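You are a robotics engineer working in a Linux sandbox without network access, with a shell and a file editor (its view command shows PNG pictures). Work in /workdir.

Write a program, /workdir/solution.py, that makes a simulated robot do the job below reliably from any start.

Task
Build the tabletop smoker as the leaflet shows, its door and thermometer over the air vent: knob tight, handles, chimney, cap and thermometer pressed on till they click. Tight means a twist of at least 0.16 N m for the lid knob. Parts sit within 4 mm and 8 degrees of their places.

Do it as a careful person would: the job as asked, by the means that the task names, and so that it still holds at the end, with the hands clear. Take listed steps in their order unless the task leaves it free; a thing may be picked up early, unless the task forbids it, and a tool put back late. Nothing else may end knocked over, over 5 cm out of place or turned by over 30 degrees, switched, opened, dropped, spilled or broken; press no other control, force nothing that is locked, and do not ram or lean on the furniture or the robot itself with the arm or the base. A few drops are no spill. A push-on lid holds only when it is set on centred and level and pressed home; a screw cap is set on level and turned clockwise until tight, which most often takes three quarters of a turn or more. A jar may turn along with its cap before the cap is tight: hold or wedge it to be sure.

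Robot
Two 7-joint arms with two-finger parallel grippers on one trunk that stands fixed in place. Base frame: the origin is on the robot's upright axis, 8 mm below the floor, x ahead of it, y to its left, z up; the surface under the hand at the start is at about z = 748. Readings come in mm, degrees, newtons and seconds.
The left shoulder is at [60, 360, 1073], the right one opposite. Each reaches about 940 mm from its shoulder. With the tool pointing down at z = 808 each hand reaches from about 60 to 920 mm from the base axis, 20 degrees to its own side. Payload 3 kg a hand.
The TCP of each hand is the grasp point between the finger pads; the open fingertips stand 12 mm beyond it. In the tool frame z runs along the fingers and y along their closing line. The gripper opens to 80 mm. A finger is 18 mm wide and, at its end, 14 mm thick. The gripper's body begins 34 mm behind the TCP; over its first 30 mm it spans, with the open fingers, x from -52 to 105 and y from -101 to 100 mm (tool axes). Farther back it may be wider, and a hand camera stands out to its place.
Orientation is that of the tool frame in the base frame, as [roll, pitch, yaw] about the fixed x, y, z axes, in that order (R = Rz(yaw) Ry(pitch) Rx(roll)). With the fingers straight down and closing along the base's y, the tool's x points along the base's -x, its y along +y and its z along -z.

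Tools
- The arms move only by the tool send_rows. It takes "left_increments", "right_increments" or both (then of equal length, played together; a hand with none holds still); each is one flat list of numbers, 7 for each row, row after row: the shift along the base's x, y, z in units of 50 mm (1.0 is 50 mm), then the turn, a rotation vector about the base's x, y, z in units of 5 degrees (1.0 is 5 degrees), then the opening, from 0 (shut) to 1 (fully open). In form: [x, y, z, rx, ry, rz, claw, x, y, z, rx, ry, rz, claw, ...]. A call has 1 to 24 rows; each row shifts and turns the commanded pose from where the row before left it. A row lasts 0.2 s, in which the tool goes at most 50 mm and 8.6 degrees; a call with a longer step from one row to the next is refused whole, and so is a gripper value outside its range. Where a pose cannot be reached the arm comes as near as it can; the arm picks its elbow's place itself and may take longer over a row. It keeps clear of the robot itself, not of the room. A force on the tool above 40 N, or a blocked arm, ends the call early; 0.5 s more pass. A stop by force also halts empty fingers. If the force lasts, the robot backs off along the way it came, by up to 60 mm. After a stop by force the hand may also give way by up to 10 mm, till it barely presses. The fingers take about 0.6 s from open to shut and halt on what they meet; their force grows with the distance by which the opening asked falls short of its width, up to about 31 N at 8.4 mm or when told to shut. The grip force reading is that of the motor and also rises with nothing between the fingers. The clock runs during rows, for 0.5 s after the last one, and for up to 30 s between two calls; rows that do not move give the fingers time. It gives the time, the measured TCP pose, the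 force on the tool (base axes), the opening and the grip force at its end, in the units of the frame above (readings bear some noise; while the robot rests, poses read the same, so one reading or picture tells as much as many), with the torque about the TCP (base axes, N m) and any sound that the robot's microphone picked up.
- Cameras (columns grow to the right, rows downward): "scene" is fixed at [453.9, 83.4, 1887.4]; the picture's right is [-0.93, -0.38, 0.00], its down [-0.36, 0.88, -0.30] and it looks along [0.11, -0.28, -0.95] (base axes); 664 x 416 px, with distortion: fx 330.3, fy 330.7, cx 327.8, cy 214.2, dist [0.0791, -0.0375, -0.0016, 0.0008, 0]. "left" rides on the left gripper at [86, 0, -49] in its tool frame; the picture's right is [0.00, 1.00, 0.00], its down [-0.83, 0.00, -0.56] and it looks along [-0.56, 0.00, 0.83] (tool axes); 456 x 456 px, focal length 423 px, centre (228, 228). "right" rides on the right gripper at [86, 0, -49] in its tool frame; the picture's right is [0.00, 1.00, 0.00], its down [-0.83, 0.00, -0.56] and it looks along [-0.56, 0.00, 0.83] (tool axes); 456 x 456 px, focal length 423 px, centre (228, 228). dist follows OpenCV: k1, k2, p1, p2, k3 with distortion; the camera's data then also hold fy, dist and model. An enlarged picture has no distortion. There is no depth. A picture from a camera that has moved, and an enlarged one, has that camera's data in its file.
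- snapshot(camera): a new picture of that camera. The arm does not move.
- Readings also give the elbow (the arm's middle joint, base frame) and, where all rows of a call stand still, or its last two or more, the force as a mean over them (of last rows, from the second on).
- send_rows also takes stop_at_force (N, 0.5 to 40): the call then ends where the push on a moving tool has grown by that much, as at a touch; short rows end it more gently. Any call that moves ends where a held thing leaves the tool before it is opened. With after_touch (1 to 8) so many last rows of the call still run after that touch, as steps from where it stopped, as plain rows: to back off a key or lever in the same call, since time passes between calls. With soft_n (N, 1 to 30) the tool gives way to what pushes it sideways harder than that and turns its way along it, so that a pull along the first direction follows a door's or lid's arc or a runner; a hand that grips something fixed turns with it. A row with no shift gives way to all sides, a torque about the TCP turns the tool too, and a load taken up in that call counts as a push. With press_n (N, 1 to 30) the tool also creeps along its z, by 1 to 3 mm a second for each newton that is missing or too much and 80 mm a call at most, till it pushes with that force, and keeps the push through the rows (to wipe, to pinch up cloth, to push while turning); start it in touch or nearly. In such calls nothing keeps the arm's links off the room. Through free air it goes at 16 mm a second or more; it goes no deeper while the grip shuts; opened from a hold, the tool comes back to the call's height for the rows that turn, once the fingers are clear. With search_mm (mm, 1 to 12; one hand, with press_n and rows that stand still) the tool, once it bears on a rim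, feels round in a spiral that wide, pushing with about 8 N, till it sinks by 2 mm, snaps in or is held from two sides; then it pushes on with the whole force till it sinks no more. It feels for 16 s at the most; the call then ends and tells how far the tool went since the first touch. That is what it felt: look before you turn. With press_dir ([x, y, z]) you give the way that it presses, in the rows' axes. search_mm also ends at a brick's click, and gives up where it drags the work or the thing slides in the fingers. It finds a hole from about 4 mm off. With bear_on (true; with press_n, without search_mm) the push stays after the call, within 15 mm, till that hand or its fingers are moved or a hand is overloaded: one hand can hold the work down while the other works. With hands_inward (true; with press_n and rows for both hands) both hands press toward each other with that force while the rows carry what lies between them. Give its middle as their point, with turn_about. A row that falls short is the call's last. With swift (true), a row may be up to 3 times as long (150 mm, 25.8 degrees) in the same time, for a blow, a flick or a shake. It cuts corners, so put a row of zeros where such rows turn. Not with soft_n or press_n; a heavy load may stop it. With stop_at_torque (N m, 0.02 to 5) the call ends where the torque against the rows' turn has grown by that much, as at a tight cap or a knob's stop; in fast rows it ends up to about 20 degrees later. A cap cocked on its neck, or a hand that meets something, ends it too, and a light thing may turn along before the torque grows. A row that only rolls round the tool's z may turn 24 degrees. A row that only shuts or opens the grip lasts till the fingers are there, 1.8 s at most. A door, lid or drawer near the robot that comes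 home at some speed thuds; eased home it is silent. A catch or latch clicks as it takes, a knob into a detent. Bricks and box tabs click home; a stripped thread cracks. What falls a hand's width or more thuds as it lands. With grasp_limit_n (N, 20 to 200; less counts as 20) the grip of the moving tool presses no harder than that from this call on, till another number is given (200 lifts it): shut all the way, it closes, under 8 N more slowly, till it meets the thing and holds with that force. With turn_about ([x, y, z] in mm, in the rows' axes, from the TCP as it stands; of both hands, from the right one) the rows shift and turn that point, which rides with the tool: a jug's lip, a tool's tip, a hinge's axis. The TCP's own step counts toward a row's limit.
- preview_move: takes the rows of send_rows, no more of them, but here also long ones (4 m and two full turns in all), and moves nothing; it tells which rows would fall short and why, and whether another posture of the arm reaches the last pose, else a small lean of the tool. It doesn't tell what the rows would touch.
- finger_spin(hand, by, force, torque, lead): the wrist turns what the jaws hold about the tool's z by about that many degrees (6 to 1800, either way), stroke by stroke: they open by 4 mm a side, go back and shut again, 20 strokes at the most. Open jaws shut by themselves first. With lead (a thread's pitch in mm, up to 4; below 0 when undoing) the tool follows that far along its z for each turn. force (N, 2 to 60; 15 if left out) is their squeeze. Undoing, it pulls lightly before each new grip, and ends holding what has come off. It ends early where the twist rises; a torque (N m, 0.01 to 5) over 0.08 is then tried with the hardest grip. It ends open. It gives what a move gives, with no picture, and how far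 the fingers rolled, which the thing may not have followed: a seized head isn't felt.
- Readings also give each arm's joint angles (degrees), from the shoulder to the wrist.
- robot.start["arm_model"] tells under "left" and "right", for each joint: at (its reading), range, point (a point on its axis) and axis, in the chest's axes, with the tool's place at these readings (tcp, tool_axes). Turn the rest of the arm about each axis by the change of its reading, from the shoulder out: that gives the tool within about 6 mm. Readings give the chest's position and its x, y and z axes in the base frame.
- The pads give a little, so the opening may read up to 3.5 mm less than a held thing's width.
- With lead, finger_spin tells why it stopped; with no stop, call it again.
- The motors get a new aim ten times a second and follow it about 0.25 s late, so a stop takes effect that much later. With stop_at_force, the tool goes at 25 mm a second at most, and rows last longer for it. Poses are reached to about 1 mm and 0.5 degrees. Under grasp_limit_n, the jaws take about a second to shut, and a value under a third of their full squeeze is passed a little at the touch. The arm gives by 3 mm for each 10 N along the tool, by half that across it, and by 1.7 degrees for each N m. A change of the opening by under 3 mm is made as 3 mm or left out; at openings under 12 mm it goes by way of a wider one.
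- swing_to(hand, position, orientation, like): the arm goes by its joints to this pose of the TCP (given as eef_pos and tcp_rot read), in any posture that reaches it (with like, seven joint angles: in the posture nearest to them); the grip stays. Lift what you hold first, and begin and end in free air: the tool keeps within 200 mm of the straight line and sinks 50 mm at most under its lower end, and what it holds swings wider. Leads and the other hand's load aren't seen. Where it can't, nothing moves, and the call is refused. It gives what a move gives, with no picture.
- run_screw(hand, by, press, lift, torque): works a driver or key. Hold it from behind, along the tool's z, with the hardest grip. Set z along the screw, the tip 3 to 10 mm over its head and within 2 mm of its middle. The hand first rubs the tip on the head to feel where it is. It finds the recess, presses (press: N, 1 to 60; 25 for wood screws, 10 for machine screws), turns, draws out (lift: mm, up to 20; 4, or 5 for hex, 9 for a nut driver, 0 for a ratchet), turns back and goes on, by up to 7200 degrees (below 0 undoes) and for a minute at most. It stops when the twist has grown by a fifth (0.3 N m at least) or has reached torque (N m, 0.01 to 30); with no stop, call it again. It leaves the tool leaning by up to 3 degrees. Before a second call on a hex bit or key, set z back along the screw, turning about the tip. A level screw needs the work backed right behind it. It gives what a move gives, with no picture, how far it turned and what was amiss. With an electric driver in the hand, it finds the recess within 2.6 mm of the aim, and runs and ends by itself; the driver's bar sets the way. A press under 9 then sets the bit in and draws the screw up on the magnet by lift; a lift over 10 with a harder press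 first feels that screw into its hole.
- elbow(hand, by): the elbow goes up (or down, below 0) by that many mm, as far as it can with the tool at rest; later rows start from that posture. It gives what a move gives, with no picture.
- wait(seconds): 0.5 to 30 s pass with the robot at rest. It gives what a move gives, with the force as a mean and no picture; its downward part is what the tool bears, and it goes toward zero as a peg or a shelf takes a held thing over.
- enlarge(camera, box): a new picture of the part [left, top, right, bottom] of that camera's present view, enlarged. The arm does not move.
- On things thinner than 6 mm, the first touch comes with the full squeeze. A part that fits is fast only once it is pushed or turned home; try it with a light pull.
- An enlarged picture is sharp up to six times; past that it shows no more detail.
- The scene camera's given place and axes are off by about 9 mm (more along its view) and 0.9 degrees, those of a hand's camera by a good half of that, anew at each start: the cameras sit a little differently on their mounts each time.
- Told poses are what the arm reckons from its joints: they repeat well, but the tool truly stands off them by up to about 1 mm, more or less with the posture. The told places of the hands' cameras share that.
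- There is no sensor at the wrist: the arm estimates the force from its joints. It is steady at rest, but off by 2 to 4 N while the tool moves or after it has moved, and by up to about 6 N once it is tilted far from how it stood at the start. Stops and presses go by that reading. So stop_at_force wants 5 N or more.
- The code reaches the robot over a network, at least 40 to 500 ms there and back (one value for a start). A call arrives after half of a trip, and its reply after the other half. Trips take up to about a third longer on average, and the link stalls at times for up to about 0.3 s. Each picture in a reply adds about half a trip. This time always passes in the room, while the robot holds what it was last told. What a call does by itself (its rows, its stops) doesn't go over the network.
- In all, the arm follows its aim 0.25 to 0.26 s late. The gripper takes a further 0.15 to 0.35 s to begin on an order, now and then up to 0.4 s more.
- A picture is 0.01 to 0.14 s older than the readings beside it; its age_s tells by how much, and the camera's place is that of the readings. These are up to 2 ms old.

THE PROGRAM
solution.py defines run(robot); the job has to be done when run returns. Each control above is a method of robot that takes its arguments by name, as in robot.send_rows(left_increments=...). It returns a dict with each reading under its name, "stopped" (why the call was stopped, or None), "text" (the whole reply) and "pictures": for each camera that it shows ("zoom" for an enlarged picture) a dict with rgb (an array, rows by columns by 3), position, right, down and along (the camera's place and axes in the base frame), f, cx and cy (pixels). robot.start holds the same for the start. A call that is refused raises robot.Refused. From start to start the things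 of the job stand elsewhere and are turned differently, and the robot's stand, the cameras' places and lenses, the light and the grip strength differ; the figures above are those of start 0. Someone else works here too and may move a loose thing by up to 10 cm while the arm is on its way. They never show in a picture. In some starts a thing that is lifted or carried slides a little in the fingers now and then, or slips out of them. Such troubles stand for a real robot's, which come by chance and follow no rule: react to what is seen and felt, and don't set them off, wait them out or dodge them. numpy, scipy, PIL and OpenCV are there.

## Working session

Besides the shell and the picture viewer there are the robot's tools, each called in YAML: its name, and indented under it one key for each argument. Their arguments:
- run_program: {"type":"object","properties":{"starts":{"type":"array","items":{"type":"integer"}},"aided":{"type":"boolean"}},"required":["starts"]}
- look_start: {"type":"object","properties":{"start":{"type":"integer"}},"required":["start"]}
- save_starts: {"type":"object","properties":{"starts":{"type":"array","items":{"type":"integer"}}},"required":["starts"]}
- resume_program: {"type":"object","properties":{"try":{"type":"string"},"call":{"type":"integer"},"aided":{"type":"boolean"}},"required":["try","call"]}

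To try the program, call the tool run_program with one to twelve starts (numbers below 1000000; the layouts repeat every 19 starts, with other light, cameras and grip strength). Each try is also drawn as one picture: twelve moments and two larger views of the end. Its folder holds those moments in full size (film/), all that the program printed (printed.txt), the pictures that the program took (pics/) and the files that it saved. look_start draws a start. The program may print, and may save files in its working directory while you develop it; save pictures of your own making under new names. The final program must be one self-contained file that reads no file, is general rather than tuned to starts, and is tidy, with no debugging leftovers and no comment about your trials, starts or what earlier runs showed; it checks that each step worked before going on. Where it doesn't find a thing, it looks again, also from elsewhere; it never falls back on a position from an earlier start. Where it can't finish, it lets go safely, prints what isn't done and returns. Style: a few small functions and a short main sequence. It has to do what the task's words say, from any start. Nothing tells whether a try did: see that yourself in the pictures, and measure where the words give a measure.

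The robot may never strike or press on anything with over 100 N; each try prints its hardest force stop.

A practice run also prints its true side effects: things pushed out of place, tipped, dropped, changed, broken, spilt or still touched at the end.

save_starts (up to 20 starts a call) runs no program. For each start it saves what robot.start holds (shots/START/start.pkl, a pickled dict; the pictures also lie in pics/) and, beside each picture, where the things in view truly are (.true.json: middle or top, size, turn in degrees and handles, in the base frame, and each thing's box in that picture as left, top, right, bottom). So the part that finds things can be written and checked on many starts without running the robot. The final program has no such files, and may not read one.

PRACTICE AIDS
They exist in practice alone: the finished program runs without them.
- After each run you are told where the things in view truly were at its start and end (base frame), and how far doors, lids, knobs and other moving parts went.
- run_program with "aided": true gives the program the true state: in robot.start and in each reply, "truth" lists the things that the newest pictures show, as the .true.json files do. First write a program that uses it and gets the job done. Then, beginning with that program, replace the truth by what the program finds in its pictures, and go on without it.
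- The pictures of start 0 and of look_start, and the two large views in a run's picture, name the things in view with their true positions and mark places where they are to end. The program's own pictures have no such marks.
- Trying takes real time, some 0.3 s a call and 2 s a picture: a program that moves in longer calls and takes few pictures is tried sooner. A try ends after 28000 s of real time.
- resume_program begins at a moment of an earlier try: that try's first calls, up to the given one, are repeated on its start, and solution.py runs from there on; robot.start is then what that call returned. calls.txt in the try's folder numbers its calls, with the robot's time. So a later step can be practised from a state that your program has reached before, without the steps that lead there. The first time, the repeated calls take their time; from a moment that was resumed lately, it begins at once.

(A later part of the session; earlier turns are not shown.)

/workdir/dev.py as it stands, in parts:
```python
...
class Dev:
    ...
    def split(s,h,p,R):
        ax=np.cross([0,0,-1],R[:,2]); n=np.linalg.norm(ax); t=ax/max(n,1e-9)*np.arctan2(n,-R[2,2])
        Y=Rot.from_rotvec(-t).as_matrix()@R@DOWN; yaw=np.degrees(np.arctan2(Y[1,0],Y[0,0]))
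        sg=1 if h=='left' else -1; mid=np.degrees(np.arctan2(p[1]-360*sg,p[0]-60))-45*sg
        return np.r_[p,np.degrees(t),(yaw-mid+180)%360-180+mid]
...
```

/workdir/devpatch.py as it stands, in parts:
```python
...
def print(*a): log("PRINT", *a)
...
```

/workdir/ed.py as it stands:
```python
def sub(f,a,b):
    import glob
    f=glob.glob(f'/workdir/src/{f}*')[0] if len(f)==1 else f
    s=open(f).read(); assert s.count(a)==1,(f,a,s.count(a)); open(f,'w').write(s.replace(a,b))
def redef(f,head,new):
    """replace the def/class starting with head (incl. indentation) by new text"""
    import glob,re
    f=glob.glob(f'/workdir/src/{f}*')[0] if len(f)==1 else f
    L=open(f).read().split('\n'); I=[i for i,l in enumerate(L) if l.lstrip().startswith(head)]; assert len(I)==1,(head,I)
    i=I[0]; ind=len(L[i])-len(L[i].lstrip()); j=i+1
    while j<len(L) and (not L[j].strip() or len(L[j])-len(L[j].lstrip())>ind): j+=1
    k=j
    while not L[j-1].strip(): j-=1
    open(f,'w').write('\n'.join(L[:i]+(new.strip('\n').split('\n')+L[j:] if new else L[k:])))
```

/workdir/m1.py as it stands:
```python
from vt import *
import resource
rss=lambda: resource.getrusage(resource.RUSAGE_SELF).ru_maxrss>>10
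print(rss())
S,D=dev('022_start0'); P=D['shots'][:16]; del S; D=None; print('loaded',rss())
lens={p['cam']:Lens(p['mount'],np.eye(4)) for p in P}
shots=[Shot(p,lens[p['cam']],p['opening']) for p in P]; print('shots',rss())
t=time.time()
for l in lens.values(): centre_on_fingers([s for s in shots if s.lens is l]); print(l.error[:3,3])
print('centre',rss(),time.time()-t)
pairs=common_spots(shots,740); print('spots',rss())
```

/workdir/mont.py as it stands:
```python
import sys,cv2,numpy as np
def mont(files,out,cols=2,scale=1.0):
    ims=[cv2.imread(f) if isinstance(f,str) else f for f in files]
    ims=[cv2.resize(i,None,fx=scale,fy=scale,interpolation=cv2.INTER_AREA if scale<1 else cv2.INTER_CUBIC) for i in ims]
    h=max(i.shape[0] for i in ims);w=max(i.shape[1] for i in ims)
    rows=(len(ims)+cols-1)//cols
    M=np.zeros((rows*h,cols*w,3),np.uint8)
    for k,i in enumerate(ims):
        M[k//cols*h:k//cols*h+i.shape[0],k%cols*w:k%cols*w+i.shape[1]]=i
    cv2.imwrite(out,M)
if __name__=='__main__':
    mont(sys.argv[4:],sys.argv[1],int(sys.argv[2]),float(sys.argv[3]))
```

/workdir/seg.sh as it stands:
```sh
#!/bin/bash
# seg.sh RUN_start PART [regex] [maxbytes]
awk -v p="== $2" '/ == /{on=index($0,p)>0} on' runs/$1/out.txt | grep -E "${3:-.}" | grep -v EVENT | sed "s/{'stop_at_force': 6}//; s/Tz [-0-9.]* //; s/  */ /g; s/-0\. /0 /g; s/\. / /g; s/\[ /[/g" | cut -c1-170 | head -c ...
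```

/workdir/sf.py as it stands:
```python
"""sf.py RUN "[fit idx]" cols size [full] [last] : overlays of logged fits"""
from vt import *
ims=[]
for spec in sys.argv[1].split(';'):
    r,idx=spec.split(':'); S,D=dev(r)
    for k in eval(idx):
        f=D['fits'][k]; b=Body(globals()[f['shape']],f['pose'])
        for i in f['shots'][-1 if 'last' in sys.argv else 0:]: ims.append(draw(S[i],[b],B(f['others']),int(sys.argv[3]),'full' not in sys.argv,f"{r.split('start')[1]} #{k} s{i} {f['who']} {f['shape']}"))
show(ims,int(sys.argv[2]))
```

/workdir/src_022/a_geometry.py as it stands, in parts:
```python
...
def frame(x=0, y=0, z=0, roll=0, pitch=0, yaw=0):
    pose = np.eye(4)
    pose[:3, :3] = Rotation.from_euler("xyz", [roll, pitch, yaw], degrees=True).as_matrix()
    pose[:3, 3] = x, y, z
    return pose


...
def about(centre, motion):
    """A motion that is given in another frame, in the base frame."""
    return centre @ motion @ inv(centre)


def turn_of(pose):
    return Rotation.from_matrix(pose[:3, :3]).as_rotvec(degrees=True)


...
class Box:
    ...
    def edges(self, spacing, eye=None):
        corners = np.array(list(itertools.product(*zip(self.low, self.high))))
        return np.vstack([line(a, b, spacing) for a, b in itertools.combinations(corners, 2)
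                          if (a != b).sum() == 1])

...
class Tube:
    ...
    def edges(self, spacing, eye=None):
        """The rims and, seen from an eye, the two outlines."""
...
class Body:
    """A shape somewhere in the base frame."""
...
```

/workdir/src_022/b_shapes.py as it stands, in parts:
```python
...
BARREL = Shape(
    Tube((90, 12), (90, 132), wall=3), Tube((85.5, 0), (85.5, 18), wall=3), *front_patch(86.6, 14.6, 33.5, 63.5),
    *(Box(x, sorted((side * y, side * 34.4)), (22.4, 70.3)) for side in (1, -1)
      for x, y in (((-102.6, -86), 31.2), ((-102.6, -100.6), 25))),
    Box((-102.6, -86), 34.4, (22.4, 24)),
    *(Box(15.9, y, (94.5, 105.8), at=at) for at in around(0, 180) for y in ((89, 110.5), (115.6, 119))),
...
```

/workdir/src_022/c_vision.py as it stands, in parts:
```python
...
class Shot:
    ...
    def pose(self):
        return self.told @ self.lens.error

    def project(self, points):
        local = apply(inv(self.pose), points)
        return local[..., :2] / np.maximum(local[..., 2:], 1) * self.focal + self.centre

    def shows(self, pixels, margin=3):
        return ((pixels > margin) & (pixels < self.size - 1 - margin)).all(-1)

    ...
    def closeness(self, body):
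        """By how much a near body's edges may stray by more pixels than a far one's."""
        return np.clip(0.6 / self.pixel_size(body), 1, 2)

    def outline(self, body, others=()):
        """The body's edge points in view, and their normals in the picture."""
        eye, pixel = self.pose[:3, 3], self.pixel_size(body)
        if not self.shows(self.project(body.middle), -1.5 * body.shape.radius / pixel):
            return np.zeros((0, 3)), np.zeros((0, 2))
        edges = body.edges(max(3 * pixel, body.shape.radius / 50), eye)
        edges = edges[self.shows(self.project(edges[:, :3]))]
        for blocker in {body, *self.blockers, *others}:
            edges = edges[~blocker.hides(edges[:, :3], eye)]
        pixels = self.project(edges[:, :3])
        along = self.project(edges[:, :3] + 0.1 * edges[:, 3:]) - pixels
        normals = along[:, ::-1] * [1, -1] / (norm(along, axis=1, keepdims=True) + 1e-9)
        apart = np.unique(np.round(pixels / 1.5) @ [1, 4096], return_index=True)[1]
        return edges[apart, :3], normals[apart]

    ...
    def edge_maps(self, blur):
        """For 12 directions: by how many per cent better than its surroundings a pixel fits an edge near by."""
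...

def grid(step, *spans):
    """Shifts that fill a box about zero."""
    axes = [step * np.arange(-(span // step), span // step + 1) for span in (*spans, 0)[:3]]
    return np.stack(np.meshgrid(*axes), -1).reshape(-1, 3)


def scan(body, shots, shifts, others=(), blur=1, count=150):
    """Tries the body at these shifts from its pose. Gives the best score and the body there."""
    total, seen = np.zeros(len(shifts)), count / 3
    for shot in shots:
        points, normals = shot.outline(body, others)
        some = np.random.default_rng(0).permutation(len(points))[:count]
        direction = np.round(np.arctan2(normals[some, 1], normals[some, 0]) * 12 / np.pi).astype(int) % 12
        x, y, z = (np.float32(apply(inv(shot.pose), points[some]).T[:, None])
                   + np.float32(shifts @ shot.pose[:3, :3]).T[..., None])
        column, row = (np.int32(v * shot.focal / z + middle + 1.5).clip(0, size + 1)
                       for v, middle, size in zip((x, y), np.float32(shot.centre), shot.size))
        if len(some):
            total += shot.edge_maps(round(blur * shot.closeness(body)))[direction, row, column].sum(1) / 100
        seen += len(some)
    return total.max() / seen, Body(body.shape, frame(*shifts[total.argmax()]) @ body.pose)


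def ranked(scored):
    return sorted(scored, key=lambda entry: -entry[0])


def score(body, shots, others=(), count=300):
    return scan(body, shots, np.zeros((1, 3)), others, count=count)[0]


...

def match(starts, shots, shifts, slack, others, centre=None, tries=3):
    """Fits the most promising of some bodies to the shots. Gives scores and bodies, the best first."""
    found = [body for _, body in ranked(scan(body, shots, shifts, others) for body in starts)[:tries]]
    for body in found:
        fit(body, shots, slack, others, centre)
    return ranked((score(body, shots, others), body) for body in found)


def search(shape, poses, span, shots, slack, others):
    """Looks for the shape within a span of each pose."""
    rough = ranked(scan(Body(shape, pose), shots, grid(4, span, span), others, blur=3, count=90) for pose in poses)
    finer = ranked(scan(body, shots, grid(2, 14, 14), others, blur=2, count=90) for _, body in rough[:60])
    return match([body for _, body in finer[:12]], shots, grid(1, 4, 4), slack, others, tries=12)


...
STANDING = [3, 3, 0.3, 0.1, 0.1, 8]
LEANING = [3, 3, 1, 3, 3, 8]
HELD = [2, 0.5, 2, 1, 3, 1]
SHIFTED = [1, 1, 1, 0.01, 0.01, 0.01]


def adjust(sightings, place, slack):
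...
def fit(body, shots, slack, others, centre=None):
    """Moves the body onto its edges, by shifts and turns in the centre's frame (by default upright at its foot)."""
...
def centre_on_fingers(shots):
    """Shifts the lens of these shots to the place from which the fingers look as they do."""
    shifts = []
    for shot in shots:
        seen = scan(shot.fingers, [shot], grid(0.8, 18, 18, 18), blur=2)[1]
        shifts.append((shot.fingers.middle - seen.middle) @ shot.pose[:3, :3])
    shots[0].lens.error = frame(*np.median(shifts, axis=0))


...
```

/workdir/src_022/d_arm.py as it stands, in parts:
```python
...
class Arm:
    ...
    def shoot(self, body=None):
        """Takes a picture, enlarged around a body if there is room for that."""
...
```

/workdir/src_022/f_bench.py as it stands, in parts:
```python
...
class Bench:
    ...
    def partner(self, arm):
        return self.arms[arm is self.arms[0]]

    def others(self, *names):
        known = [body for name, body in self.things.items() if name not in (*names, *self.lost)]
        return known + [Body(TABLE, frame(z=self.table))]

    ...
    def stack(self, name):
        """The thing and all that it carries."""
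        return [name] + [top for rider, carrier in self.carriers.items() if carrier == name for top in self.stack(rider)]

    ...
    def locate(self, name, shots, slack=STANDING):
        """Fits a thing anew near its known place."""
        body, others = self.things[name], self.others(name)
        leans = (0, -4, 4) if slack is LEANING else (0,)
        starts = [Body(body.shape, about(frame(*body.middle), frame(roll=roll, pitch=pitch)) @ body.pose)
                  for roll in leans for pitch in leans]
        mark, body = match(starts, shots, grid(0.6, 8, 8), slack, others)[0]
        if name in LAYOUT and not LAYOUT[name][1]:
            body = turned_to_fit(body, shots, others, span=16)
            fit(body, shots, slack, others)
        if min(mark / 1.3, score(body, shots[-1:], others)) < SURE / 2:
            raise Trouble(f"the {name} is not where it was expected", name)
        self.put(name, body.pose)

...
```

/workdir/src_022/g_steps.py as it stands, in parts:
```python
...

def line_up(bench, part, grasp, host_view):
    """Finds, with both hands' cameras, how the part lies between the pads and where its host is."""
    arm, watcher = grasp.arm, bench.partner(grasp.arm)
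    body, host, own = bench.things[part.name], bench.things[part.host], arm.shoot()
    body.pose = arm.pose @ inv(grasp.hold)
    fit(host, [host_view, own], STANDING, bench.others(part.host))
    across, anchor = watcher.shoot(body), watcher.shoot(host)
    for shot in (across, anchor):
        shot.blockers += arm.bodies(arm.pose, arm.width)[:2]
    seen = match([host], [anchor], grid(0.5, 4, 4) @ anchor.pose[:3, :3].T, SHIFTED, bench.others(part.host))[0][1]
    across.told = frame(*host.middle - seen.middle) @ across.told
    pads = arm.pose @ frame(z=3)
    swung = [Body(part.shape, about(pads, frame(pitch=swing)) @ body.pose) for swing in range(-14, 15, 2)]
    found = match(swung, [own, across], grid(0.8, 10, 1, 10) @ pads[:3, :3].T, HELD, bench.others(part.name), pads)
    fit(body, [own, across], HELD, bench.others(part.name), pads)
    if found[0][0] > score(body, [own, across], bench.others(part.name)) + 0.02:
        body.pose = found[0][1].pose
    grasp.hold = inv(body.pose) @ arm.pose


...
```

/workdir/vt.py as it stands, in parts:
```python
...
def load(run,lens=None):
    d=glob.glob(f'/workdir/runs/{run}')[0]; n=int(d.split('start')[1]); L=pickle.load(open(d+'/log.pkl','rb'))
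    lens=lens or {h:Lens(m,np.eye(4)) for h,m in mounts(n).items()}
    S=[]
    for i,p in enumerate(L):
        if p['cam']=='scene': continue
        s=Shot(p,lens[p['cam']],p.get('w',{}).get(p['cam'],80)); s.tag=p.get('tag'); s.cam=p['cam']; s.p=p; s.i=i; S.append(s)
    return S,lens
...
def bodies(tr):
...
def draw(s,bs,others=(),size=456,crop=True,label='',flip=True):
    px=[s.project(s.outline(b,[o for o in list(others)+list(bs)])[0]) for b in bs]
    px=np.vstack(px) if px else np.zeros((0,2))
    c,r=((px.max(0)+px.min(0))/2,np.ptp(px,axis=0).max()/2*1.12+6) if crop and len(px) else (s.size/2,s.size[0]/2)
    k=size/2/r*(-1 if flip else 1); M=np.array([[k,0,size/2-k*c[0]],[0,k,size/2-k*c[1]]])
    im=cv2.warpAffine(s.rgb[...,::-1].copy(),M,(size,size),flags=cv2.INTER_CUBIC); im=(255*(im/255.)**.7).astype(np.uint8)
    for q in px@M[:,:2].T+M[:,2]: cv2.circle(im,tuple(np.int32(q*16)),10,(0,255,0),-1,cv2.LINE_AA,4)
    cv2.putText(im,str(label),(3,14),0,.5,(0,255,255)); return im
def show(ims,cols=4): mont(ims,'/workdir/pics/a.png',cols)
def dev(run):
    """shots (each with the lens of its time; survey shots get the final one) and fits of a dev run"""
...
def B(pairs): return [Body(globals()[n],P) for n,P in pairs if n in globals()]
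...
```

```bash
cd /workdir && ./seg.sh 022_start8 barrel "fit#|feel|HOLD|ANCHOR|choose|IN " 3000; ./seg.sh 022_start8 knob "fit#|turn_knob \(|choose" 2500;  grep -E "held" runs/022_start8/out.txt | cut -c1-170 | head -c 3000
```

```text
300|141 choose_grasp right grip 8 tilt 24 j3 16.0
305|144 fit#14 locate BOWL [32] by [-0.1 0.1 0 0 0 -0.5] at [699.4 -254.9 744.5 -21.1] score [0.32]
310|147 fit#15 locate BARREL [33] by [0 0.5 -1.2 -0.1 0.1 -0.3] at [926.7 -145.1 743.5 -25.7] score [0.38]
315|149  reach/feel/follow r [846.5 -105.8 900.9] F [-0.3 2.2 -0.2] w 19.9
315|149 feel reach off [0.4 0 -0.5]
319|154 fit#16 locate BARREL [33, 34] by [-0.2 -0.1 -0.1 -0.1 0 0.1] at [926.5 -145.2 743.4 -25.5] score [0.4, 0.4]
326|158  reach/feel/follow r [854.3 -94 869 ] F [-0.8 1.3 -0.2] w 19.9
326|158 feel reach off [0.2 0.4 -0.2]
345|165  reach/feel/follow r [624.1 -210.4 982.4] F [-0.5 2.2 -4.6] w 4.8
345|165 feel reach off [0.6 -0.1 0 ]
351|173 fit#17 host BOWL [32, 35, 37] by [-0.2 -0.1 0.2 0 0 -0.1] at [699.2 -255 744.7 -21.1] score [0.33, 0.0, 0.22]
351|173 fit#18 held BARREL [35, 36] by [-2.6 -1.9 -1 -0.5 1 -1 ] at [696.9 -256.2 855.5 -22.2] score [0.06, 0.17]
351|173 ANCHOR [-0.4 -0.2 -0.9] angle -105
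351|173 line_up HOLD barrel [-1.8 -2.7 -1 -0.8 0.7 -1 ]
358|177  reach/feel/follow r [623 -210.5 975.6] F [-0.7 3 -4.8] w 4.8
358|177 feel reach off [-0.2 0.3 -0.2]
364|181  insert/feel/follow r [622.8 -209.9 971.1] F [-1.3 2.2 -2 ] w 4.8 stopped in row 5 
365|182  insert/feel/follow r [622.6 -210.5 971.2] F [-1.1 2.7 -1.2] w 4.8 stopped in row 3 
365|182 feel insert off [-0.6 0.3 14.4]
367|183  reach/feel/follow r [623.2 -210 982.8] F [-0.4 2.1 -5.5] w 4.8
367|183 feel reach off [0 0.8 0 ]
373|191 fit#19 host BOWL [32, 38, 40] by [-0.2 0.1 0.2 0 0 0.1] at [699 -254.9 744.8 -21 ] score [0.32, 0.0, 0.25]
373|191 fit#20 held BARREL [38, 39] by [-1.4 1 -1.8 0.6 0.6 -0.2] at [697.8 -254.1 854.8 -21.4] score [0.03, 0.27]
373|191 ANCHOR [-0.5 -0.1 -0.7] angle -106
373|191 line_up HOLD barrel [-3.5 -2.3 -2.8 -0.4 1.5 -1.3]
380|195  reach/feel/follow r [624.1 -210.9 976.1] F [-0.4 2.1 -4.5] w 4.8
380|195 feel reach off [-0.2 -0.1 -0.4]
383|197  insert/feel/follow r [624.6 -210.6 958.1] F [-1.1 3 -3.5] w 4.5
383|197 feel insert off [0.3 0.2 0.6]
383|197 insert IN barrel [2.3 0.5 -0.7 -0.1 -0.4 0 ]
400|204 fit#21 locate BARREL [41] by [2.2 0.5 -0.4 0 -0.1 0.4] at [701.6 -254.4 832.4 -20.6] score [0.4]
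402|206 fit#22 locate BOWL [42] by [0.8 -0.2 -0.4 0.2 0.2 -1.5] at [699.9 -255.1 744.4 -22.5] score [0.34]
1024|521 choose_grasp right grip 0 tilt 0 j3 24.5
1029|524 fit#61 locate LID [87] by [-0.1 0.7 0.8 0 0.1 0 ] at [701 -256.8 957.6 -20.5] score [0.39]
1036|527 fit#62 locate KNOB [88] by [0.2 -0.3 -0.1 0 0 0 ] at [434.4 -502.7 745.1 0 ] score [0.4]
1047|532 fit#63 locate KNOB [88, 89] by [0 0.6 -0.6 0.3 0 0 ] at [434.4 -502.1 744.5 0 ] score [0.4, 0.36]
1082|552 fit#64 host LID [87, 90, 92] by [0.6 -0.5 -0.4 0 0 -0.1] at [701.6 -257.3 957.2 -20.7] score [0.37, 0.3, 0.32]
1082|552 fit#65 held KNOB [90, 91] by [-0.4 -0.8 0.6 0 -0.5 0 ] at [700.8 -258.3 1040.4 24.3] score [0.29, 0.33]
1107|566 fit#66 locate LID [93] by [-0.5 1.1 0.6 0 0.1 0.2] at [701 -256.2 957.8 -20.5] score [0.39]
1156|585 turn_knob (np.float64(280.31408898714267), False)
1200|599 turn_knob (np.float64(280.24742359971543), False)
1246|613 turn_knob (np.float64(280.40702484712983), False)
1290|627 turn_knob (np.float64(279.9101469329793), False)
1336|641 turn_knob (np.float64(280.0584872105393), False)
1360|650 turn_knob (np.float64(54.07533873651414), True)
1374|659 turn_knob (np.float64(5.81724260052556), True)
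1384|664 fit#67 locate LID [94] by [-0.9 0.3 0.1 0 0.1 2.2] at [700.1 -255.9 957.9 -18.3] score [0.39]
1406|676 fit#68 locate LID [95] by [-1 0.2 0 0 0.1 0.3] at [699.2 -255.7 957.9 -22.2] score [0.38]
192|83   fit#4 held BASKET [19, 20] by [ 0.3  2.7  0.6  1.5 -0.6 -0. ] at [ 699.9 -253.3  856.6   -5.5] score [0.27, 0.3]
271|124   fit#11 held CHUNK [27, 28] by [ 0.1  0.2 -0.2  0.  -0.3 -0. ] at [ 698.7 -255.7  838.1  -20.8] score [0.23, 0.3]
351|173   fit#18 held BARREL [35, 36] by [-2.6 -1.9 -1.  -0.5  1.  -1. ] at [ 696.9 -256.2  855.5  -22.2] score [0.06, 0.17]
373|191   fit#20 held BARREL [38, 39] by [-1.4  1.  -1.8  0.6  0.6 -0.2] at [ 697.8 -254.1  854.8  -21.4] score [0.03, 0.27]
467|241   fit#27 held DOOR [46, 47] by [0.5 0.5 0.2 0.4 0.1 0. ] at [ 611.7 -220.1  976.9  -20.8] score [0.38, 0.36]
580|295   fit#34 held HANDLE [54, 55] by [-0.   0.1  0.9 -0.  -0.2 -0. ] at [ 741.8 -149.   977.2  -20.5] score [0.17, 0.31]
703|355   fit#39 held HANDLE [60, 61] by [-0.2 -1.   1.  -0.4  0.4 -1.9] at [ 661.8 -362.4  976.6  -22.7] score [0.18, 0.33]
824|413   fit#44 held PAN [66, 67] by [-0.3  1.3  0.3  0.8  0.4  0. ] at [ 700.5 -254.   976.8   54.2] score [0.28, 0.34]
916|463   fit#51 held GRATE [74, 75] by [-0.1 -0.9  0.2 -0.1  0.6 -0.2] at [ 701.  -257.5  976.1  159.2] score [0.26, 0.11]
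997|505   fit#58 held LID [82, 83] by [-0.2  0.5 -0.7 -0.2  0.2  0.3] at [ 702.2 -255.5  975.6  -20.3] score [0.2, 0.27]
1082|552   fit#65 held KNOB [90, 91] by [-0.4 -0.8  0.6  0.  -0.5 -0. ] at [ 700.8 -258.3 1040.4   24.3] score [0.29, 0.33]
1464|709   fit#73 held CHIMNEY [99, 100] by [-0.6 -0.5  0.8  0.3 -0.1 -0. ] at [ 740.8 -273.2 1040.5  -37.4] score [0.36, 0.36]
1555|759   fit#78 held CAP [105, 106] by [-0.8 -0.3 -0.2  0.5  0.2  0. ] at [ 740.9 -274.  1084.7  -37.1] score [0.23, 0.3]
1637|805   fit#83 held THERMOMETER [111, 112] by [-1.3 -0.8  1.3 -0.3 -0.4  0. ] at [ 655.9 -239.5 1040.9  -22.3] score [0.2, 0.26]
```

```bash
cd /workdir && export OMP_NUM_THREADS=1 OPENBLAS_NUM_THREADS=1 && python3 sf.py "022_start8:[18,20,83];022_start0:[81]" 4 400
```

```text
(no output)
```

View /workdir/pics/a.png

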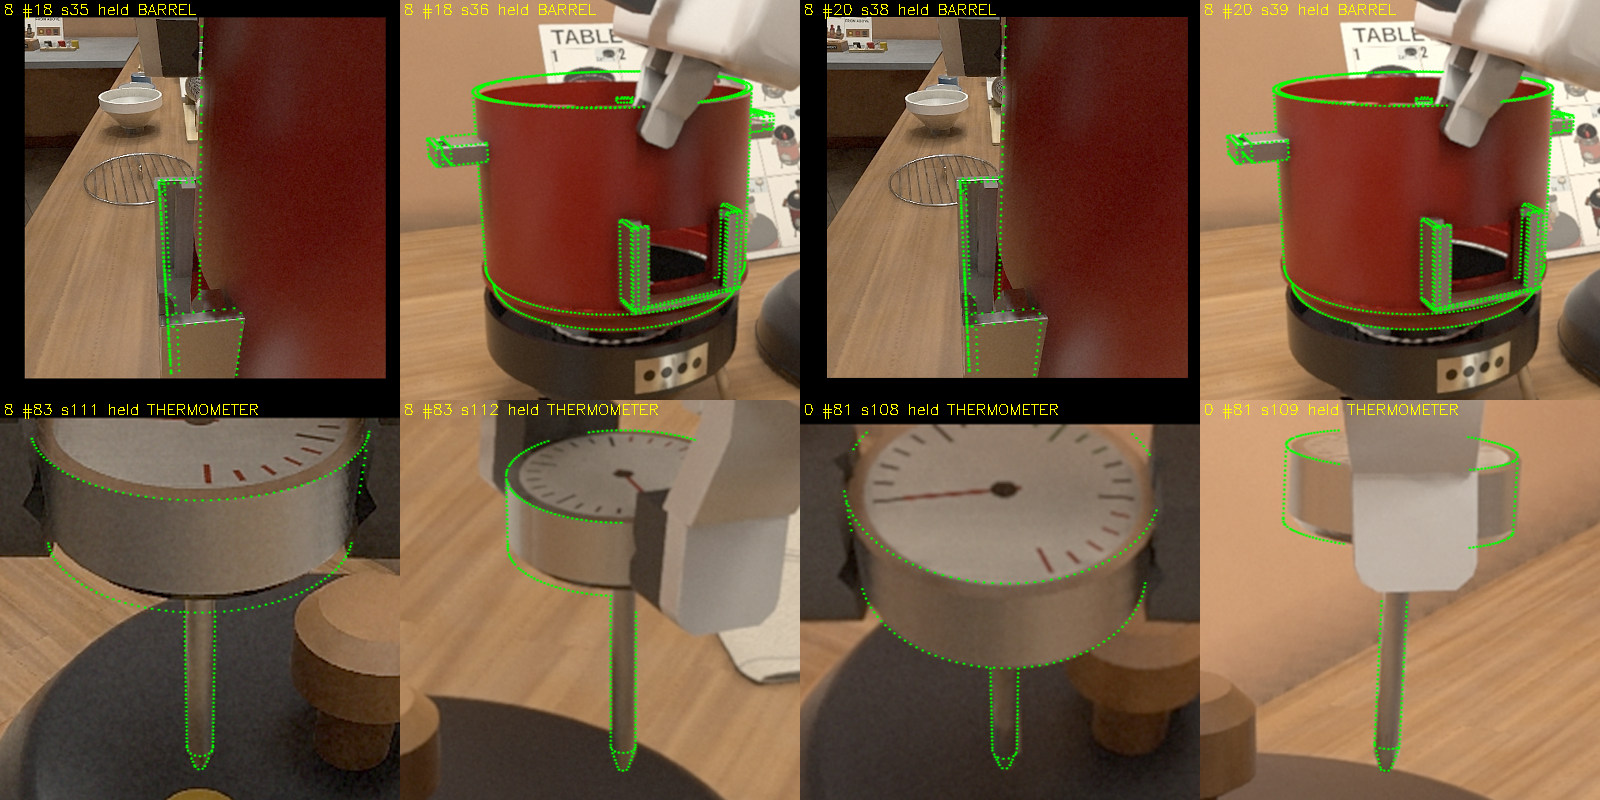

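```bash
cd /workdir && export OMP_NUM_THREADS=1 OPENBLAS_NUM_THREADS=1 && python3 - <<'E'
from ed import *
sub('c','''        seen = scan(shot.fingers, [shot], grid(0.8, 18, 18, 18), blur=2)[1]
''','''        seen = ranked(scan(shot.fingers, [shot], some, blur=2) for some in np.array_split(grid(0.8, 18, 18, 18), 30))[0][1]
''')
redef('g','def line_up','''
def fit_held(body, shots, pads, others):
    """Fits a body that may have slid or swung between the pads."""
    swung = [Body(body.shape, about(pads, frame(pitch=swing)) @ body.pose) for swing in range(-14, 15, 2)]
    mark, slid = match(swung, shots, grid(0.8, 10, 1, 10) @ pads[:3, :3].T, HELD, others, pads)[0]
    fit(body, shots, HELD, others, pads)
    if mark > score(body, shots, others) + 0.02:
        body.pose = slid.pose


def line_up(bench, part, grasp, host_view):
    """Finds, with both hands' cameras, how the part lies between the pads and where its host is."""
    arm, watcher = grasp.arm, bench.partner(grasp.arm)
    body, host, own = bench.things[part.name], bench.things[part.host], arm.shoot()
    body.pose = arm.pose @ inv(grasp.hold)
    fit(host, [host_view, own], STANDING, bench.others(part.host))
    across, anchor = watcher.shoot(body), watcher.shoot(host)
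    for shot in (across, anchor):
        shot.blockers += arm.bodies(arm.pose, arm.width)[:2]
    seen = match([host], [anchor], grid(0.5, 4, 4) @ anchor.pose[:3, :3].T, SHIFTED, bench.others(part.host))[0][1]
    across.told = frame(*host.middle - seen.middle) @ across.told
    fit_held(body, [own, across], arm.pose @ frame(z=3), bench.others(part.name))
    grasp.hold = inv(body.pose) @ arm.pose
''')
E
python3 m1.py
cat > hl.py <<'E'
"""hl.py RUNGLOB [shape] : replay the in-hand fits"""
from vt import *
for d in sorted(glob.glob('runs/'+sys.argv[1])):
    r=d.split('/')[1]; S,D=dev(r)
    for k,f in enumerate(D['fits']):
        if f['who']!='held' or len(sys.argv)>2 and f['shape'] not in sys.argv[2]: continue
        b=Body(globals()[f['shape']],f['before']); sh=[S[i] for i in f['shots']]; O=B(f['others'])
        fit_held(b,sh,f['about'],O); m=inv(f['about'])@b.pose@inv(f['before'])@f['about']
        print(r[9:],k,f['shape'],'in pads',np.r_[m[:3,3],turn_of(m)].round(1),'foot vs logged',(b.pose-f['pose'])[:3,3].round(1),[round(float(score(b,[s],O)),2) for s in sh],[len(s.outline(b,O)[0]) for s in sh])
    S.clear()
E
python3 hl.py "022*" BARREL,BASKET; grep -h -B6 "left the tool" runs/020_start[26]/out.txt | grep -v EVENT | cut -c1-190 | head -c 4500; python3 - <<'E'
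import pickle
D=pickle.load(open('/workdir/runs/022_start0/dev.pkl','rb'))
print([t for t in D['shots'][42]['truth'] if 'door' in t['name']])
E
```

```text
96
loaded 162
shots 215
[ 3.2   0.95 -0.57]
[ -4.81  -1.29 -11.07]
centre 254 5.659489870071411
spots 254
0 4 BASKET in pads [-1.8  0.9 -0.8 -0.6 -1.4  0.1] foot vs logged [0. 0. 0.] [0.26, 0.3] [222, 514]
0 18 BARREL in pads [ 0.   0.1  0.3 -0.5 -0.6  0. ] foot vs logged [0. 0. 0.] [0.33, 0.39] [504, 987]
8 4 BASKET in pads [-1.6  0.7 -0.6  0.  -1.6  0. ] foot vs logged [0. 0. 0.] [0.27, 0.3] [189, 567]
8 18 BARREL in pads [-0.4  0.   0.4 -0.1  0.9  1.2] foot vs logged [0. 0. 0.] [0.06, 0.17] [214, 1049]
8 20 BARREL in pads [ 0.2 -0.1  0.4 -0.7 -0.2  0.6] foot vs logged [0. 0. 0.] [0.03, 0.27] [211, 1047]
1199|656   fit#135 locate THERMOMETER [89] [ 0.5  0.6  0.2 -0.1  0.   0. ] at [ 566.8 -109.3  753.6   23.7] score [0.31]
1204|659   fit#136 locate THERMOMETER [89, 90] [-1.4 -1.   0.5 -0.9  1.3 -0.1] at [ 566.4 -113.8  754.    23.6] score [0.3, 0.28]
1209|663    . reach/feel/follow r {'stop_at_force': 6} [ 566.7 -113.2  804.5] F [-0.4  0.5  2.3] Tz 0.06 w 52.0
1209|663   feel reach off [-0.3 -0.5 -0.5]
1213|667    . take/jaws/stay r {} [ 567.4 -112.3  805. ] F [-1.5  0.7  1.8] Tz -0.06 w 34.8
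1214|668   take w 34.8
1216|669    . travel/move/follow r {} [ 567.5 -112.2  900.6] F [-0.3  0.6  0.4] Tz -0.13 w 0.0 stopped in row 4 (right hand): the held thing left the tool
1218|670    . let_go/jaws/stay r {} [ 567.5 -112.3  900.9] F [-0.1  0.6  0.3] Tz -0.12 w 48.4
1225|674 FALLEN [('lid thermometer', [566.0, -113.0, 780.0], [36.0, 36.0, 52.0], [753.0, 808.0], 4)] table 744.4 was [ 566.8 -113.2  780. ]
1246|684 FALLEN [('lid thermometer', [566.0, -113.0, 780.0], [36.0, 36.0, 52.0], [753.0, 808.0], 4)] table 744.4 was [ 566.8 -113.2  780. ]
1250|687   fit#137 locate THERMOMETER [95] [-0.7 -0.1 -0.2 -0.   0.   0. ] at [ 566.8 -112.6  753.8   23.6] score [0.3]
1250|687 PRINT thermometer: the right hand was stopped: stopped in row 4 (right hand): the held thing left the tool; the commanded pose is now the measured one
[{'name': 'fire door', 'centre': [372.0, -399.0, 792.0], 'size': [60.0, 9.0, 68.0], 'yaw': -119.0, 'tilt': 3, 'foot_top_z': [758.0, 826.0]}]
```

```bash
cd /workdir && export OMP_NUM_THREADS=1 OPENBLAS_NUM_THREADS=1 && python3 - <<'E'
from ed import *
sub('c','''        edges = edges[self.shows(self.project(edges[:, :3]))]
''','''        edges = edges[self.shows(self.project(edges[:, :3])) & (norm(edges[:, :3] - eye, axis=1) > 65)]
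''')
E
python3 hl.py "022*" BARREL,BASKET; grep -h -B2 "left the tool" runs/0[12]*_start2/out.txt | grep -v -E "EVENT|PRINT|fit#" | cut -c1-190 | head -c 2500
cat > t8.py <<'E'
from vt import *
S,D=dev('022_start8'); ims=[]
for k in (18,20):
    f=D['fits'][k]; sh=[S[i] for i in f['shots']]; O=B(f['others'])
    for use,sl in ((sh[1:],HELD),(sh[1:],[2,2,2,2,3,2])):
        b=Body(BARREL,f['before']); HELD=sl; fit_held(b,use,f['about'],O); m=inv(f['about'])@b.pose@inv(f['before'])@f['about']
        print(k,np.r_[m[:3,3],turn_of(m)].round(1),b.pose[:3,3],[round(float(score(b,[s],O)),2) for s in sh])
    HELD=[2,.5,2,1,3,1]
    ims+=[draw(sh[0],[b],O,400),draw(sh[1],[b,sh[1].blockers[1]],O,400)]
show(ims,4)
E
python3 t8.py
```

```text
0 4 BASKET in pads [-1.8  0.9 -0.8 -0.6 -1.4  0.1] foot vs logged [0. 0. 0.] [0.26, 0.3] [222, 514]
0 18 BARREL in pads [ 0.   0.1  0.2 -0.5 -0.6  0. ] foot vs logged [ 0. -0.  0.] [0.34, 0.4] [493, 987]
8 4 BASKET in pads [-1.6  0.7 -0.6  0.  -1.6  0. ] foot vs logged [0. 0. 0.] [0.27, 0.3] [189, 567]
8 18 BARREL in pads [-0.4  0.   0.4 -0.1  0.9  1.2] foot vs logged [0. 0. 0.] [0.06, 0.17] [214, 1049]
8 20 BARREL in pads [ 0.2 -0.1  0.4 -0.7 -0.2  0.6] foot vs logged [0. 0. 0.] [0.03, 0.27] [211, 1047]
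155|59   feel reach off [ 0.  -0.   0.2]
157|60    . take/jaws/stay l {} [472.7 116.1 784.6] F [-1.   0.3  0.4] Tz -0.31 w 3.4
159|61    . take/move/follow l {} [471.9 116.2 816.3] F [ 0.4 -0.6 -0.7] Tz 0.0 w 0.0 stopped in row 5 (left hand): the held thing left the tool; the commanded pose is now the measured one
161|62    . let_go/jaws/stay l {} [472.  116.2 816.1] F [ 2.1 -0.1 -1.3] Tz -0.1 w 18.0
--
614|302    . take/jaws/stay r {} [ 856.1 -395.6  785.4] F [-1.4  0.3  2.1] Tz -0.02 w 15.1
616|303   take w 15.1
618|304    . travel/move/follow r {} [ 856.3 -395.3  904.9] F [-0.9 -0.2  0.8] Tz 0.11 w 0.0 stopped in row 5 (right hand): the held thing left the tool; the commanded pose is now the measur
620|305    . let_go/jaws/stay r {} [ 856.3 -395.2  904.7] F [-0.4 -0.5  0. ] Tz 0.07 w 20.0
18 [ 0.7 -0.   0.5 -1.1  0.   1.1] [ 696.09 -253.72  853.49] [0.02, 0.29]
18 [ 0.7 -0.   0.5 -1.1  0.   1.1] [ 696.09 -253.72  853.49] [0.02, 0.29]
20 [ 1.3 -1.7  0.2 -1.8 -0.9  0.8] [ 697.29 -253.11  852.82] [-0.01, 0.33]
20 [ 1.3 -1.7  0.2 -1.8 -0.9  0.8] [ 697.29 -253.11  852.82] [-0.01, 0.33]
```

View /workdir/pics/a.png

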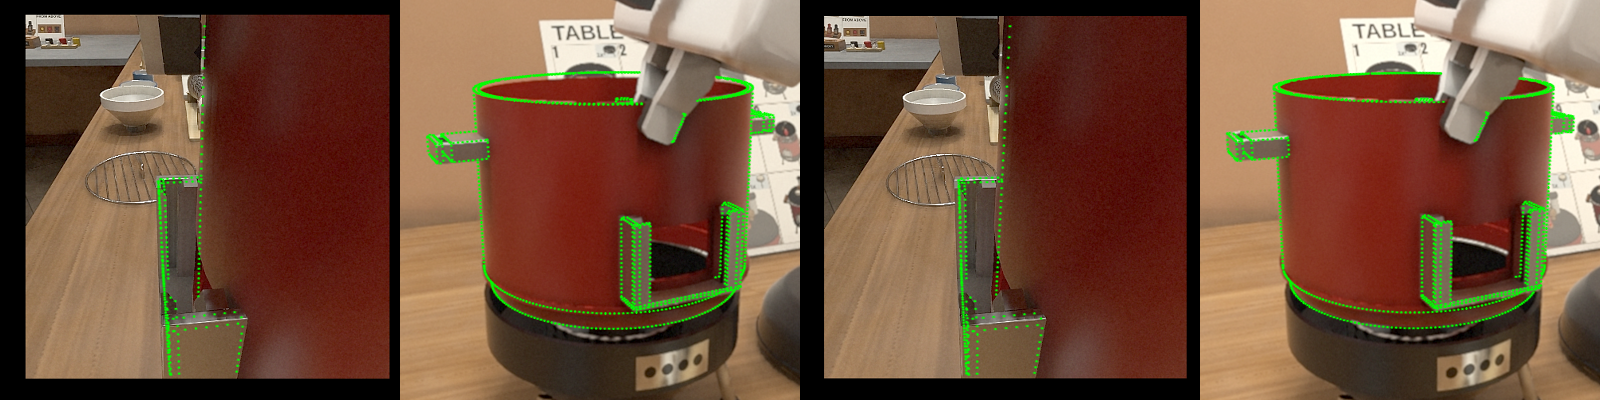

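```bash
cd /workdir && export OMP_NUM_THREADS=1 OPENBLAS_NUM_THREADS=1 && cat > t8.py <<'E'
from vt import *
S,D=dev('022_start8'); ims=[]; rng=np.random.default_rng(0)
for k in (18,20):
    f=D['fits'][k]; sh=[S[i] for i in f['shots']]; O=B(f['others']); R=[]
    for _ in range(120):
        b=Body(BARREL,about(f['about'],frame(*rng.normal(size=6)*[1.5,.5,1,1.2,1.2,1.5]))@f['before']); 
        for _ in range(2): fit(b,sh,HELD,O,f['about'])
        R.append((score(b,sh,O),b))
    for s,b in ranked(R)[:5]:
        m=inv(f['about'])@b.pose@inv(f['before'])@f['about']
        print(k,np.r_[m[:3,3],turn_of(m)].round(1),b.pose[:3,3],turn_of(b.pose),[round(float(score(b,[s],O)),2) for s in sh])
    b=ranked(R)[0][1]
    ims+=[draw(sh[0],[b],O,400),draw(sh[1],[b,sh[1].blockers[1]],O,400)]
show(ims,4)
E
python3 t8.py
```

```text
18 [ 0.2 -0.4 -0.5 -2.6 -0.4  1.8] [ 693.82 -251.26  852.28] [  1.74   2.89 -21.71] [0.25, 0.34]
18 [ 0.2 -0.3 -0.3 -2.6 -0.5  1.8] [ 693.92 -251.1   852.16] [  1.81   2.83 -21.71] [0.25, 0.33]
18 [ 0.2 -0.3 -0.4 -2.6 -0.5  1.8] [ 693.93 -251.09  852.17] [  1.82   2.82 -21.71] [0.25, 0.32]
18 [ 0.2 -0.4 -0.4 -2.6 -0.5  1.8] [ 693.9  -251.13  852.23] [  1.79   2.85 -21.71] [0.25, 0.32]
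18 [-0.1 -0.2  0.6 -2.4 -0.1  1.7] [ 693.92 -251.36  851.66] [  1.38   2.83 -21.72] [0.26, 0.32]
20 [ 0.4  0.   0.2 -2.1 -0.8  0.6] [ 696.14 -250.95  853.  ] [  1.5    2.   -20.84] [0.26, 0.34]
20 [ 0.4  0.   0.2 -2.1 -0.9  0.6] [ 696.16 -250.92  853.01] [  1.51   1.99 -20.82] [0.26, 0.34]
20 [ 0.5 -0.   0.1 -2.1 -0.9  0.6] [ 696.13 -250.93  853.05] [  1.56   2.01 -20.84] [0.26, 0.34]
20 [ 0.5 -0.  -0.1 -2.1 -0.9  0.7] [ 696.   -251.07  853.14] [  1.6    2.02 -20.94] [0.26, 0.34]
20 [ 0.5  0.1  0.1 -1.9 -0.9  1.1] [ 695.6  -251.68  852.97] [  1.56   2.01 -21.42] [0.24, 0.35]
```

```bash
cd /workdir && export OMP_NUM_THREADS=1 OPENBLAS_NUM_THREADS=1 && python3 - <<'E'
from ed import *
sub('c',''' & (norm(edges[:, :3] - eye, axis=1) > 65)]''',''']''')
redef('c','def grid','''
def motions(amounts):
    """Frames from rows of x, y, z, roll, pitch and yaw."""
    frames = np.tile(np.eye(4), (len(amounts), 1, 1))
    frames[:, :3, :3] = Rotation.from_euler("xyz", amounts[:, 3:], degrees=True).as_matrix()
    frames[:, :3, 3] = amounts[:, :3]
    return frames


@functools.cache
def grid(step, *spans):
    """Shifts that fill a box about zero."""
    axes = [step * np.arange(-(span // step), span // step + 1) for span in (*spans, 0, 0, 0, 0)[:6]]
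    return motions(np.stack(np.meshgrid(*axes), -1).reshape(-1, 6))
''')
redef('c','def scan','''
def scores(body, shots, moves, others, blur, count):
    """How well so many of the body's edge points fit the shots after each of some small moves."""
    total, seen = np.zeros(len(moves)), count / 3
    for shot in shots:
        points, normals = shot.outline(body, others)
        some = np.random.default_rng(0).permutation(len(points))[:count]
        if len(some):
            direction = np.round(np.arctan2(normals[some, 1], normals[some, 0]) * 12 / np.pi).astype(int) % 12
            to_camera = np.float32(np.tensordot(inv(shot.pose)[:3], moves, (1, 1)))
            x, y, z = to_camera @ np.float32([*points[some].T, np.ones(len(some))])
            column, row = (np.int32(v * shot.focal / z + middle + 1.5).clip(0, size + 1)
                           for v, middle, size in zip((x, y), np.float32(shot.centre), shot.size))
            total += shot.edge_maps(round(blur * shot.closeness(body)))[direction, row, column].sum(1) / 100
            seen += len(some)
    return total / seen


def scan(body, shots, moves, others=(), blur=1, count=150):
    """The best score after one of the moves, and the body there."""
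    marks = scores(body, shots, moves, others, blur, count)
    return marks.max(), Body(body.shape, moves[marks.argmax()] @ body.pose)
''')
sub('c','''    return scan(body, shots, np.zeros((1, 3)), others, count=count)[0]''','''    return scan(body, shots, np.eye(4)[None], others, count=count)[0]''')
redef('c','def match','''
def match(body, shots, slack, others, centre=None):
    """Tries poses within a few times the slack, ever closer around the best. Gives a score and the fitted body."""
    centre = frame(*body.middle) if centre is None else centre
    best, random = np.zeros((1, 6)), np.random.default_rng(0)
    for spread, blur in ((3, 3), (1.5, 2), (1, 2), (0.6, 1), (0.3, 1)):
        trials = random.choice(best, 3000) + random.normal(size=(3000, 6)) * random.uniform(0, spread, (3000, 1))
        marks = scores(body, shots, about(centre, motions(trials * slack)), others, blur, 150)
        best = trials[np.argsort(STRAY * norm(trials, axis=1) - marks)[:60]]
    near, far = (Body(body.shape, about(centre, frame(*amounts * slack)) @ body.pose) for amounts in (0 * best[0], best[0]))
    for found in (near, far):
        fit(found, shots, slack, others, centre)
    return ranked([(score(near, shots, others), near), (score(far, shots, others) - STRAY * norm(best[0]), far)])[0]
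''')
sub('c','''    return match([body for _, body in finer[:12]], shots, grid(1, 4, 4), slack, others, tries=12)''','''    return ranked(match(body, shots, slack, others) for _, body in finer[:8])''')
sub('c','''SHIFTED = [1, 1, 1, 0.01, 0.01, 0.01]
''','''SHIFTED = [1, 1, 1, 0.01, 0.01, 0.01]
STRAY = 0.006  # what a pose that is off by so much has to gain in score
''')
redef('g','def fit_held','')
sub('g','''    seen = match([host], [anchor], grid(0.5, 4, 4) @ anchor.pose[:3, :3].T, SHIFTED, bench.others(part.host))[0][1]''','''    seen = match(host, [anchor], SHIFTED, bench.others(part.host))[1]''')
sub('g','''    fit_held(body, [own, across], arm.pose @ frame(z=3), bench.others(part.name))''','''    body.pose = match(body, [own, across], HELD, bench.others(part.name), arm.pose @ frame(z=3))[1].pose''')
sub('f','''        leans = (0, -4, 4) if slack is LEANING else (0,)
        starts = [Body(body.shape, about(frame(*body.middle), frame(roll=roll, pitch=pitch)) @ body.pose)
                  for roll in leans for pitch in leans]
        mark, body = match(starts, shots, grid(0.6, 8, 8), slack, others)[0]
''','''        mark, body = match(body, shots, slack, others)
''')
E
cat > hl.py <<'E'
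"""hl.py RUNGLOB who [min shift] [shapes]: replay logged fits with match"""
from vt import *
t=time.time(); n=0
for d in sorted(glob.glob('runs/'+sys.argv[1]+'/dev.pkl')):
    r=d.split('/')[1]; S,D=dev(r)
    for k,f in enumerate(D['fits']):
        if f['who'] not in sys.argv[2] or len(sys.argv)>4 and f['shape'] not in sys.argv[4] or f['shape']=='?': continue
        b=Body(globals()[f['shape']],f['before']); sh=[S[i] for i in f['shots']]; O=B(f['others']); c=f['about'] if f['about'] is not None else frame(*b.middle)
        mark,b=match(b,sh,f['slack'],O,c); m=inv(c)@b.pose@inv(f['before'])@c; n+=1
        if norm((b.pose-f['pose'])[:3,3])>=float(sys.argv[3]): print(r[9:],k,f['shape'],np.r_[m[:3,3],turn_of(m)].round(1),'vs log',(b.pose-f['pose'])[:3,3].round(1),[round(float(score(b,[s],O)),2) for s in sh],[round(float(score(Body(b.shape,f['pose']),[s],O)),2) for s in sh])
        if len(S)>6: S.clear()
print(n,time.time()-t)
E
python3 hl.py "022*" held 0 | sed 's/  */ /g'; python3 hl.py "022*" locate 0.5 | sed 's/  */ /g'
```

```text
0 4 BASKET [-0.9 0.8 -0.3 -0.6 -0.1 -0.2] vs log [-0.6 -1.4 -0.5] [0.17, 0.34] [0.26, 0.3]
0 11 CHUNK [-1. 0.4 -0.2 -0.1 -0.6 -0. ] vs log [ 0. -0. -0.] [0.26, 0.29] [0.26, 0.29]
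0 18 BARREL [ 0. 0.1 0.3 -0.5 -0.6 0. ] vs log [-0. -0. -0.] [0.34, 0.39] [0.33, 0.39]
0 25 DOOR [-0.1 0.6 -0.3 0.6 -0.1 0.1] vs log [ 0. -0. -0.] [0.41, 0.35] [0.41, 0.35]
0 32 HANDLE [-0.2 -0.3 -1.4 1. -1.3 0.8] vs log [0. 0.2 0. ] [0.25, 0.29] [0.24, 0.3]
0 37 HANDLE [-0.3 0.3 -0.6 1.5 1.3 0.5] vs log [-0.2 -0.5 -0.1] [0.27, 0.34] [0.26, 0.34]
0 42 PAN [-0.6 0.1 0.6 -0.4 0.1 -0.7] vs log [ 0. 0. -0.] [0.32, 0.36] [0.32, 0.35]
0 49 GRATE [ 0.3 0.7 -0.4 0.4 -0.1 -0.2] vs log [-0. 0. 0.] [0.28, 0.11] [0.28, 0.11]
0 56 LID [-0.8 0.4 0.5 0.5 0.7 0.1] vs log [ 0. -0. 0.] [0.27, 0.23] [0.27, 0.23]
0 63 KNOB [ 0.3 -0. 0.1 -0.1 0.2 0. ] vs log [0. 0. 0.] [0.33, 0.34] [0.33, 0.34]
0 71 CHIMNEY [ 0. 0.1 0.2 0.3 -0.2 0. ] vs log [0. 0. 0.] [0.34, 0.34] [0.34, 0.34]
0 76 CAP [-0.1 0.3 -1.3 -0.3 0.8 0. ] vs log [ 0. -0. -0.] [0.25, 0.28] [0.25, 0.28]
0 81 THERMOMETER [-0.5 0.3 -2.2 -2.5 -3.6 1.6] vs log [ 0. 0.1 -0.1] [0.28, 0.3] [0.28, 0.29]
8 4 BASKET [-1.3 0.6 -0.5 0.1 -1.7 -0.4] vs log [ 0.1 0.1 -0. ] [0.27, 0.29] [0.27, 0.3]
8 11 CHUNK [-0.1 0.2 0.2 0.2 -0.2 0. ] vs log [-0. 0. 0.] [0.23, 0.3] [0.23, 0.3]
8 18 BARREL [-0.1 -0.1 0.6 -2.4 -0.1 1.7] vs log [-2.9 4.9 -3.8] [0.25, 0.3] [0.06, 0.17]
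8 20 BARREL [ 0.4 0.1 0.3 -2.1 -0.9 0.6] vs log [-1.5 3.3 -1.9] [0.26, 0.32] [0.03, 0.27]
8 27 DOOR [-0.6 0.3 0. -0.3 0.2 0.1] vs log [-0. 0. -0.] [0.38, 0.36] [0.38, 0.36]
8 34 HANDLE [ 0.1 0.1 -0.8 -0. -0.2 0. ] vs log [-0. -0. -0.] [0.17, 0.31] [0.17, 0.31]
8 39 HANDLE [-0.4 0.3 -1. 0.7 0.2 1.8] vs log [0. 0. 0.] [0.18, 0.33] [0.18, 0.33]
8 44 PAN [-0.4 0.1 -0.3 -0.8 -0.4 0.2] vs log [-0. 0. -0.] [0.28, 0.36] [0.28, 0.34]
8 51 GRATE [ 0.7 -0.4 -0.4 -0.4 0.3 0.4] vs log [ 0. -0. 0.] [0.26, 0.11] [0.26, 0.11]
8 58 LID [-0.3 0.5 0.7 0.1 0.3 -0.1] vs log [-0.1 -0.2 0.1] [0.2, 0.25] [0.2, 0.27]
8 65 KNOB [ 1. 0. -0.6 0.4 -0.3 0. ] vs log [0. 0. 0.] [0.29, 0.33] [0.29, 0.33]
8 73 CHIMNEY [ 1. 0. -0.8 -0.1 -0.3 -0. ] vs log [-0. 0. -0.] [0.36, 0.36] [0.36, 0.36]
8 78 CAP [ 0.8 0.3 0.2 -0.5 -0.3 -0. ] vs log [-0. 0. 0.] [0.23, 0.3] [0.23, 0.3]
8 83 THERMOMETER [ 1.6 0.1 -1.5 0.5 -0.3 -0. ] vs log [ 0. 0. -0.] [0.2, 0.26] [0.2, 0.26]
27 15.823397636413574
0 23 DOOR [ 1.2 0.3 0.2 -1. -2.7 1.2] vs log [-0. -0.2 -0.5] [0.35, 0.41] [0.36, 0.41]
0 29 HANDLE [-0.3 1.3 -0.2 0. 0. 2.1] vs log [-0.1 -0.8 -0. ] [0.27] [0.25]
0 30 HANDLE [ 0.3 0.3 -0.5 1.2 2. 0.7] vs log [-0.4 -0.8 0.7] [0.25, 0.31] [0.29, 0.3]
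0 57 LID [ 0.4 -0.5 0.7 0. -0. 0.5] vs log [ 0.4 -0.1 -0.6] [0.38] [0.37]
0 79 THERMOMETER [-2.1 -0.5 0.7 -1.6 6.5 3.3] vs log [-0.3 0.6 -0. ] [0.32, 0.31] [0.33, 0.3]
8 22 BOWL [ 0.1 0.2 0. 0. -0. -0.6] vs log [-0.7 0.4 0.4] [0.34] [0.34]
8 24 DOOR [-3.5 3.5 -0.2 0. -0.2 -7.1] vs log [ 0.8 0.2 -0.1] [0.33] [0.28]
112 45.03833270072937
```

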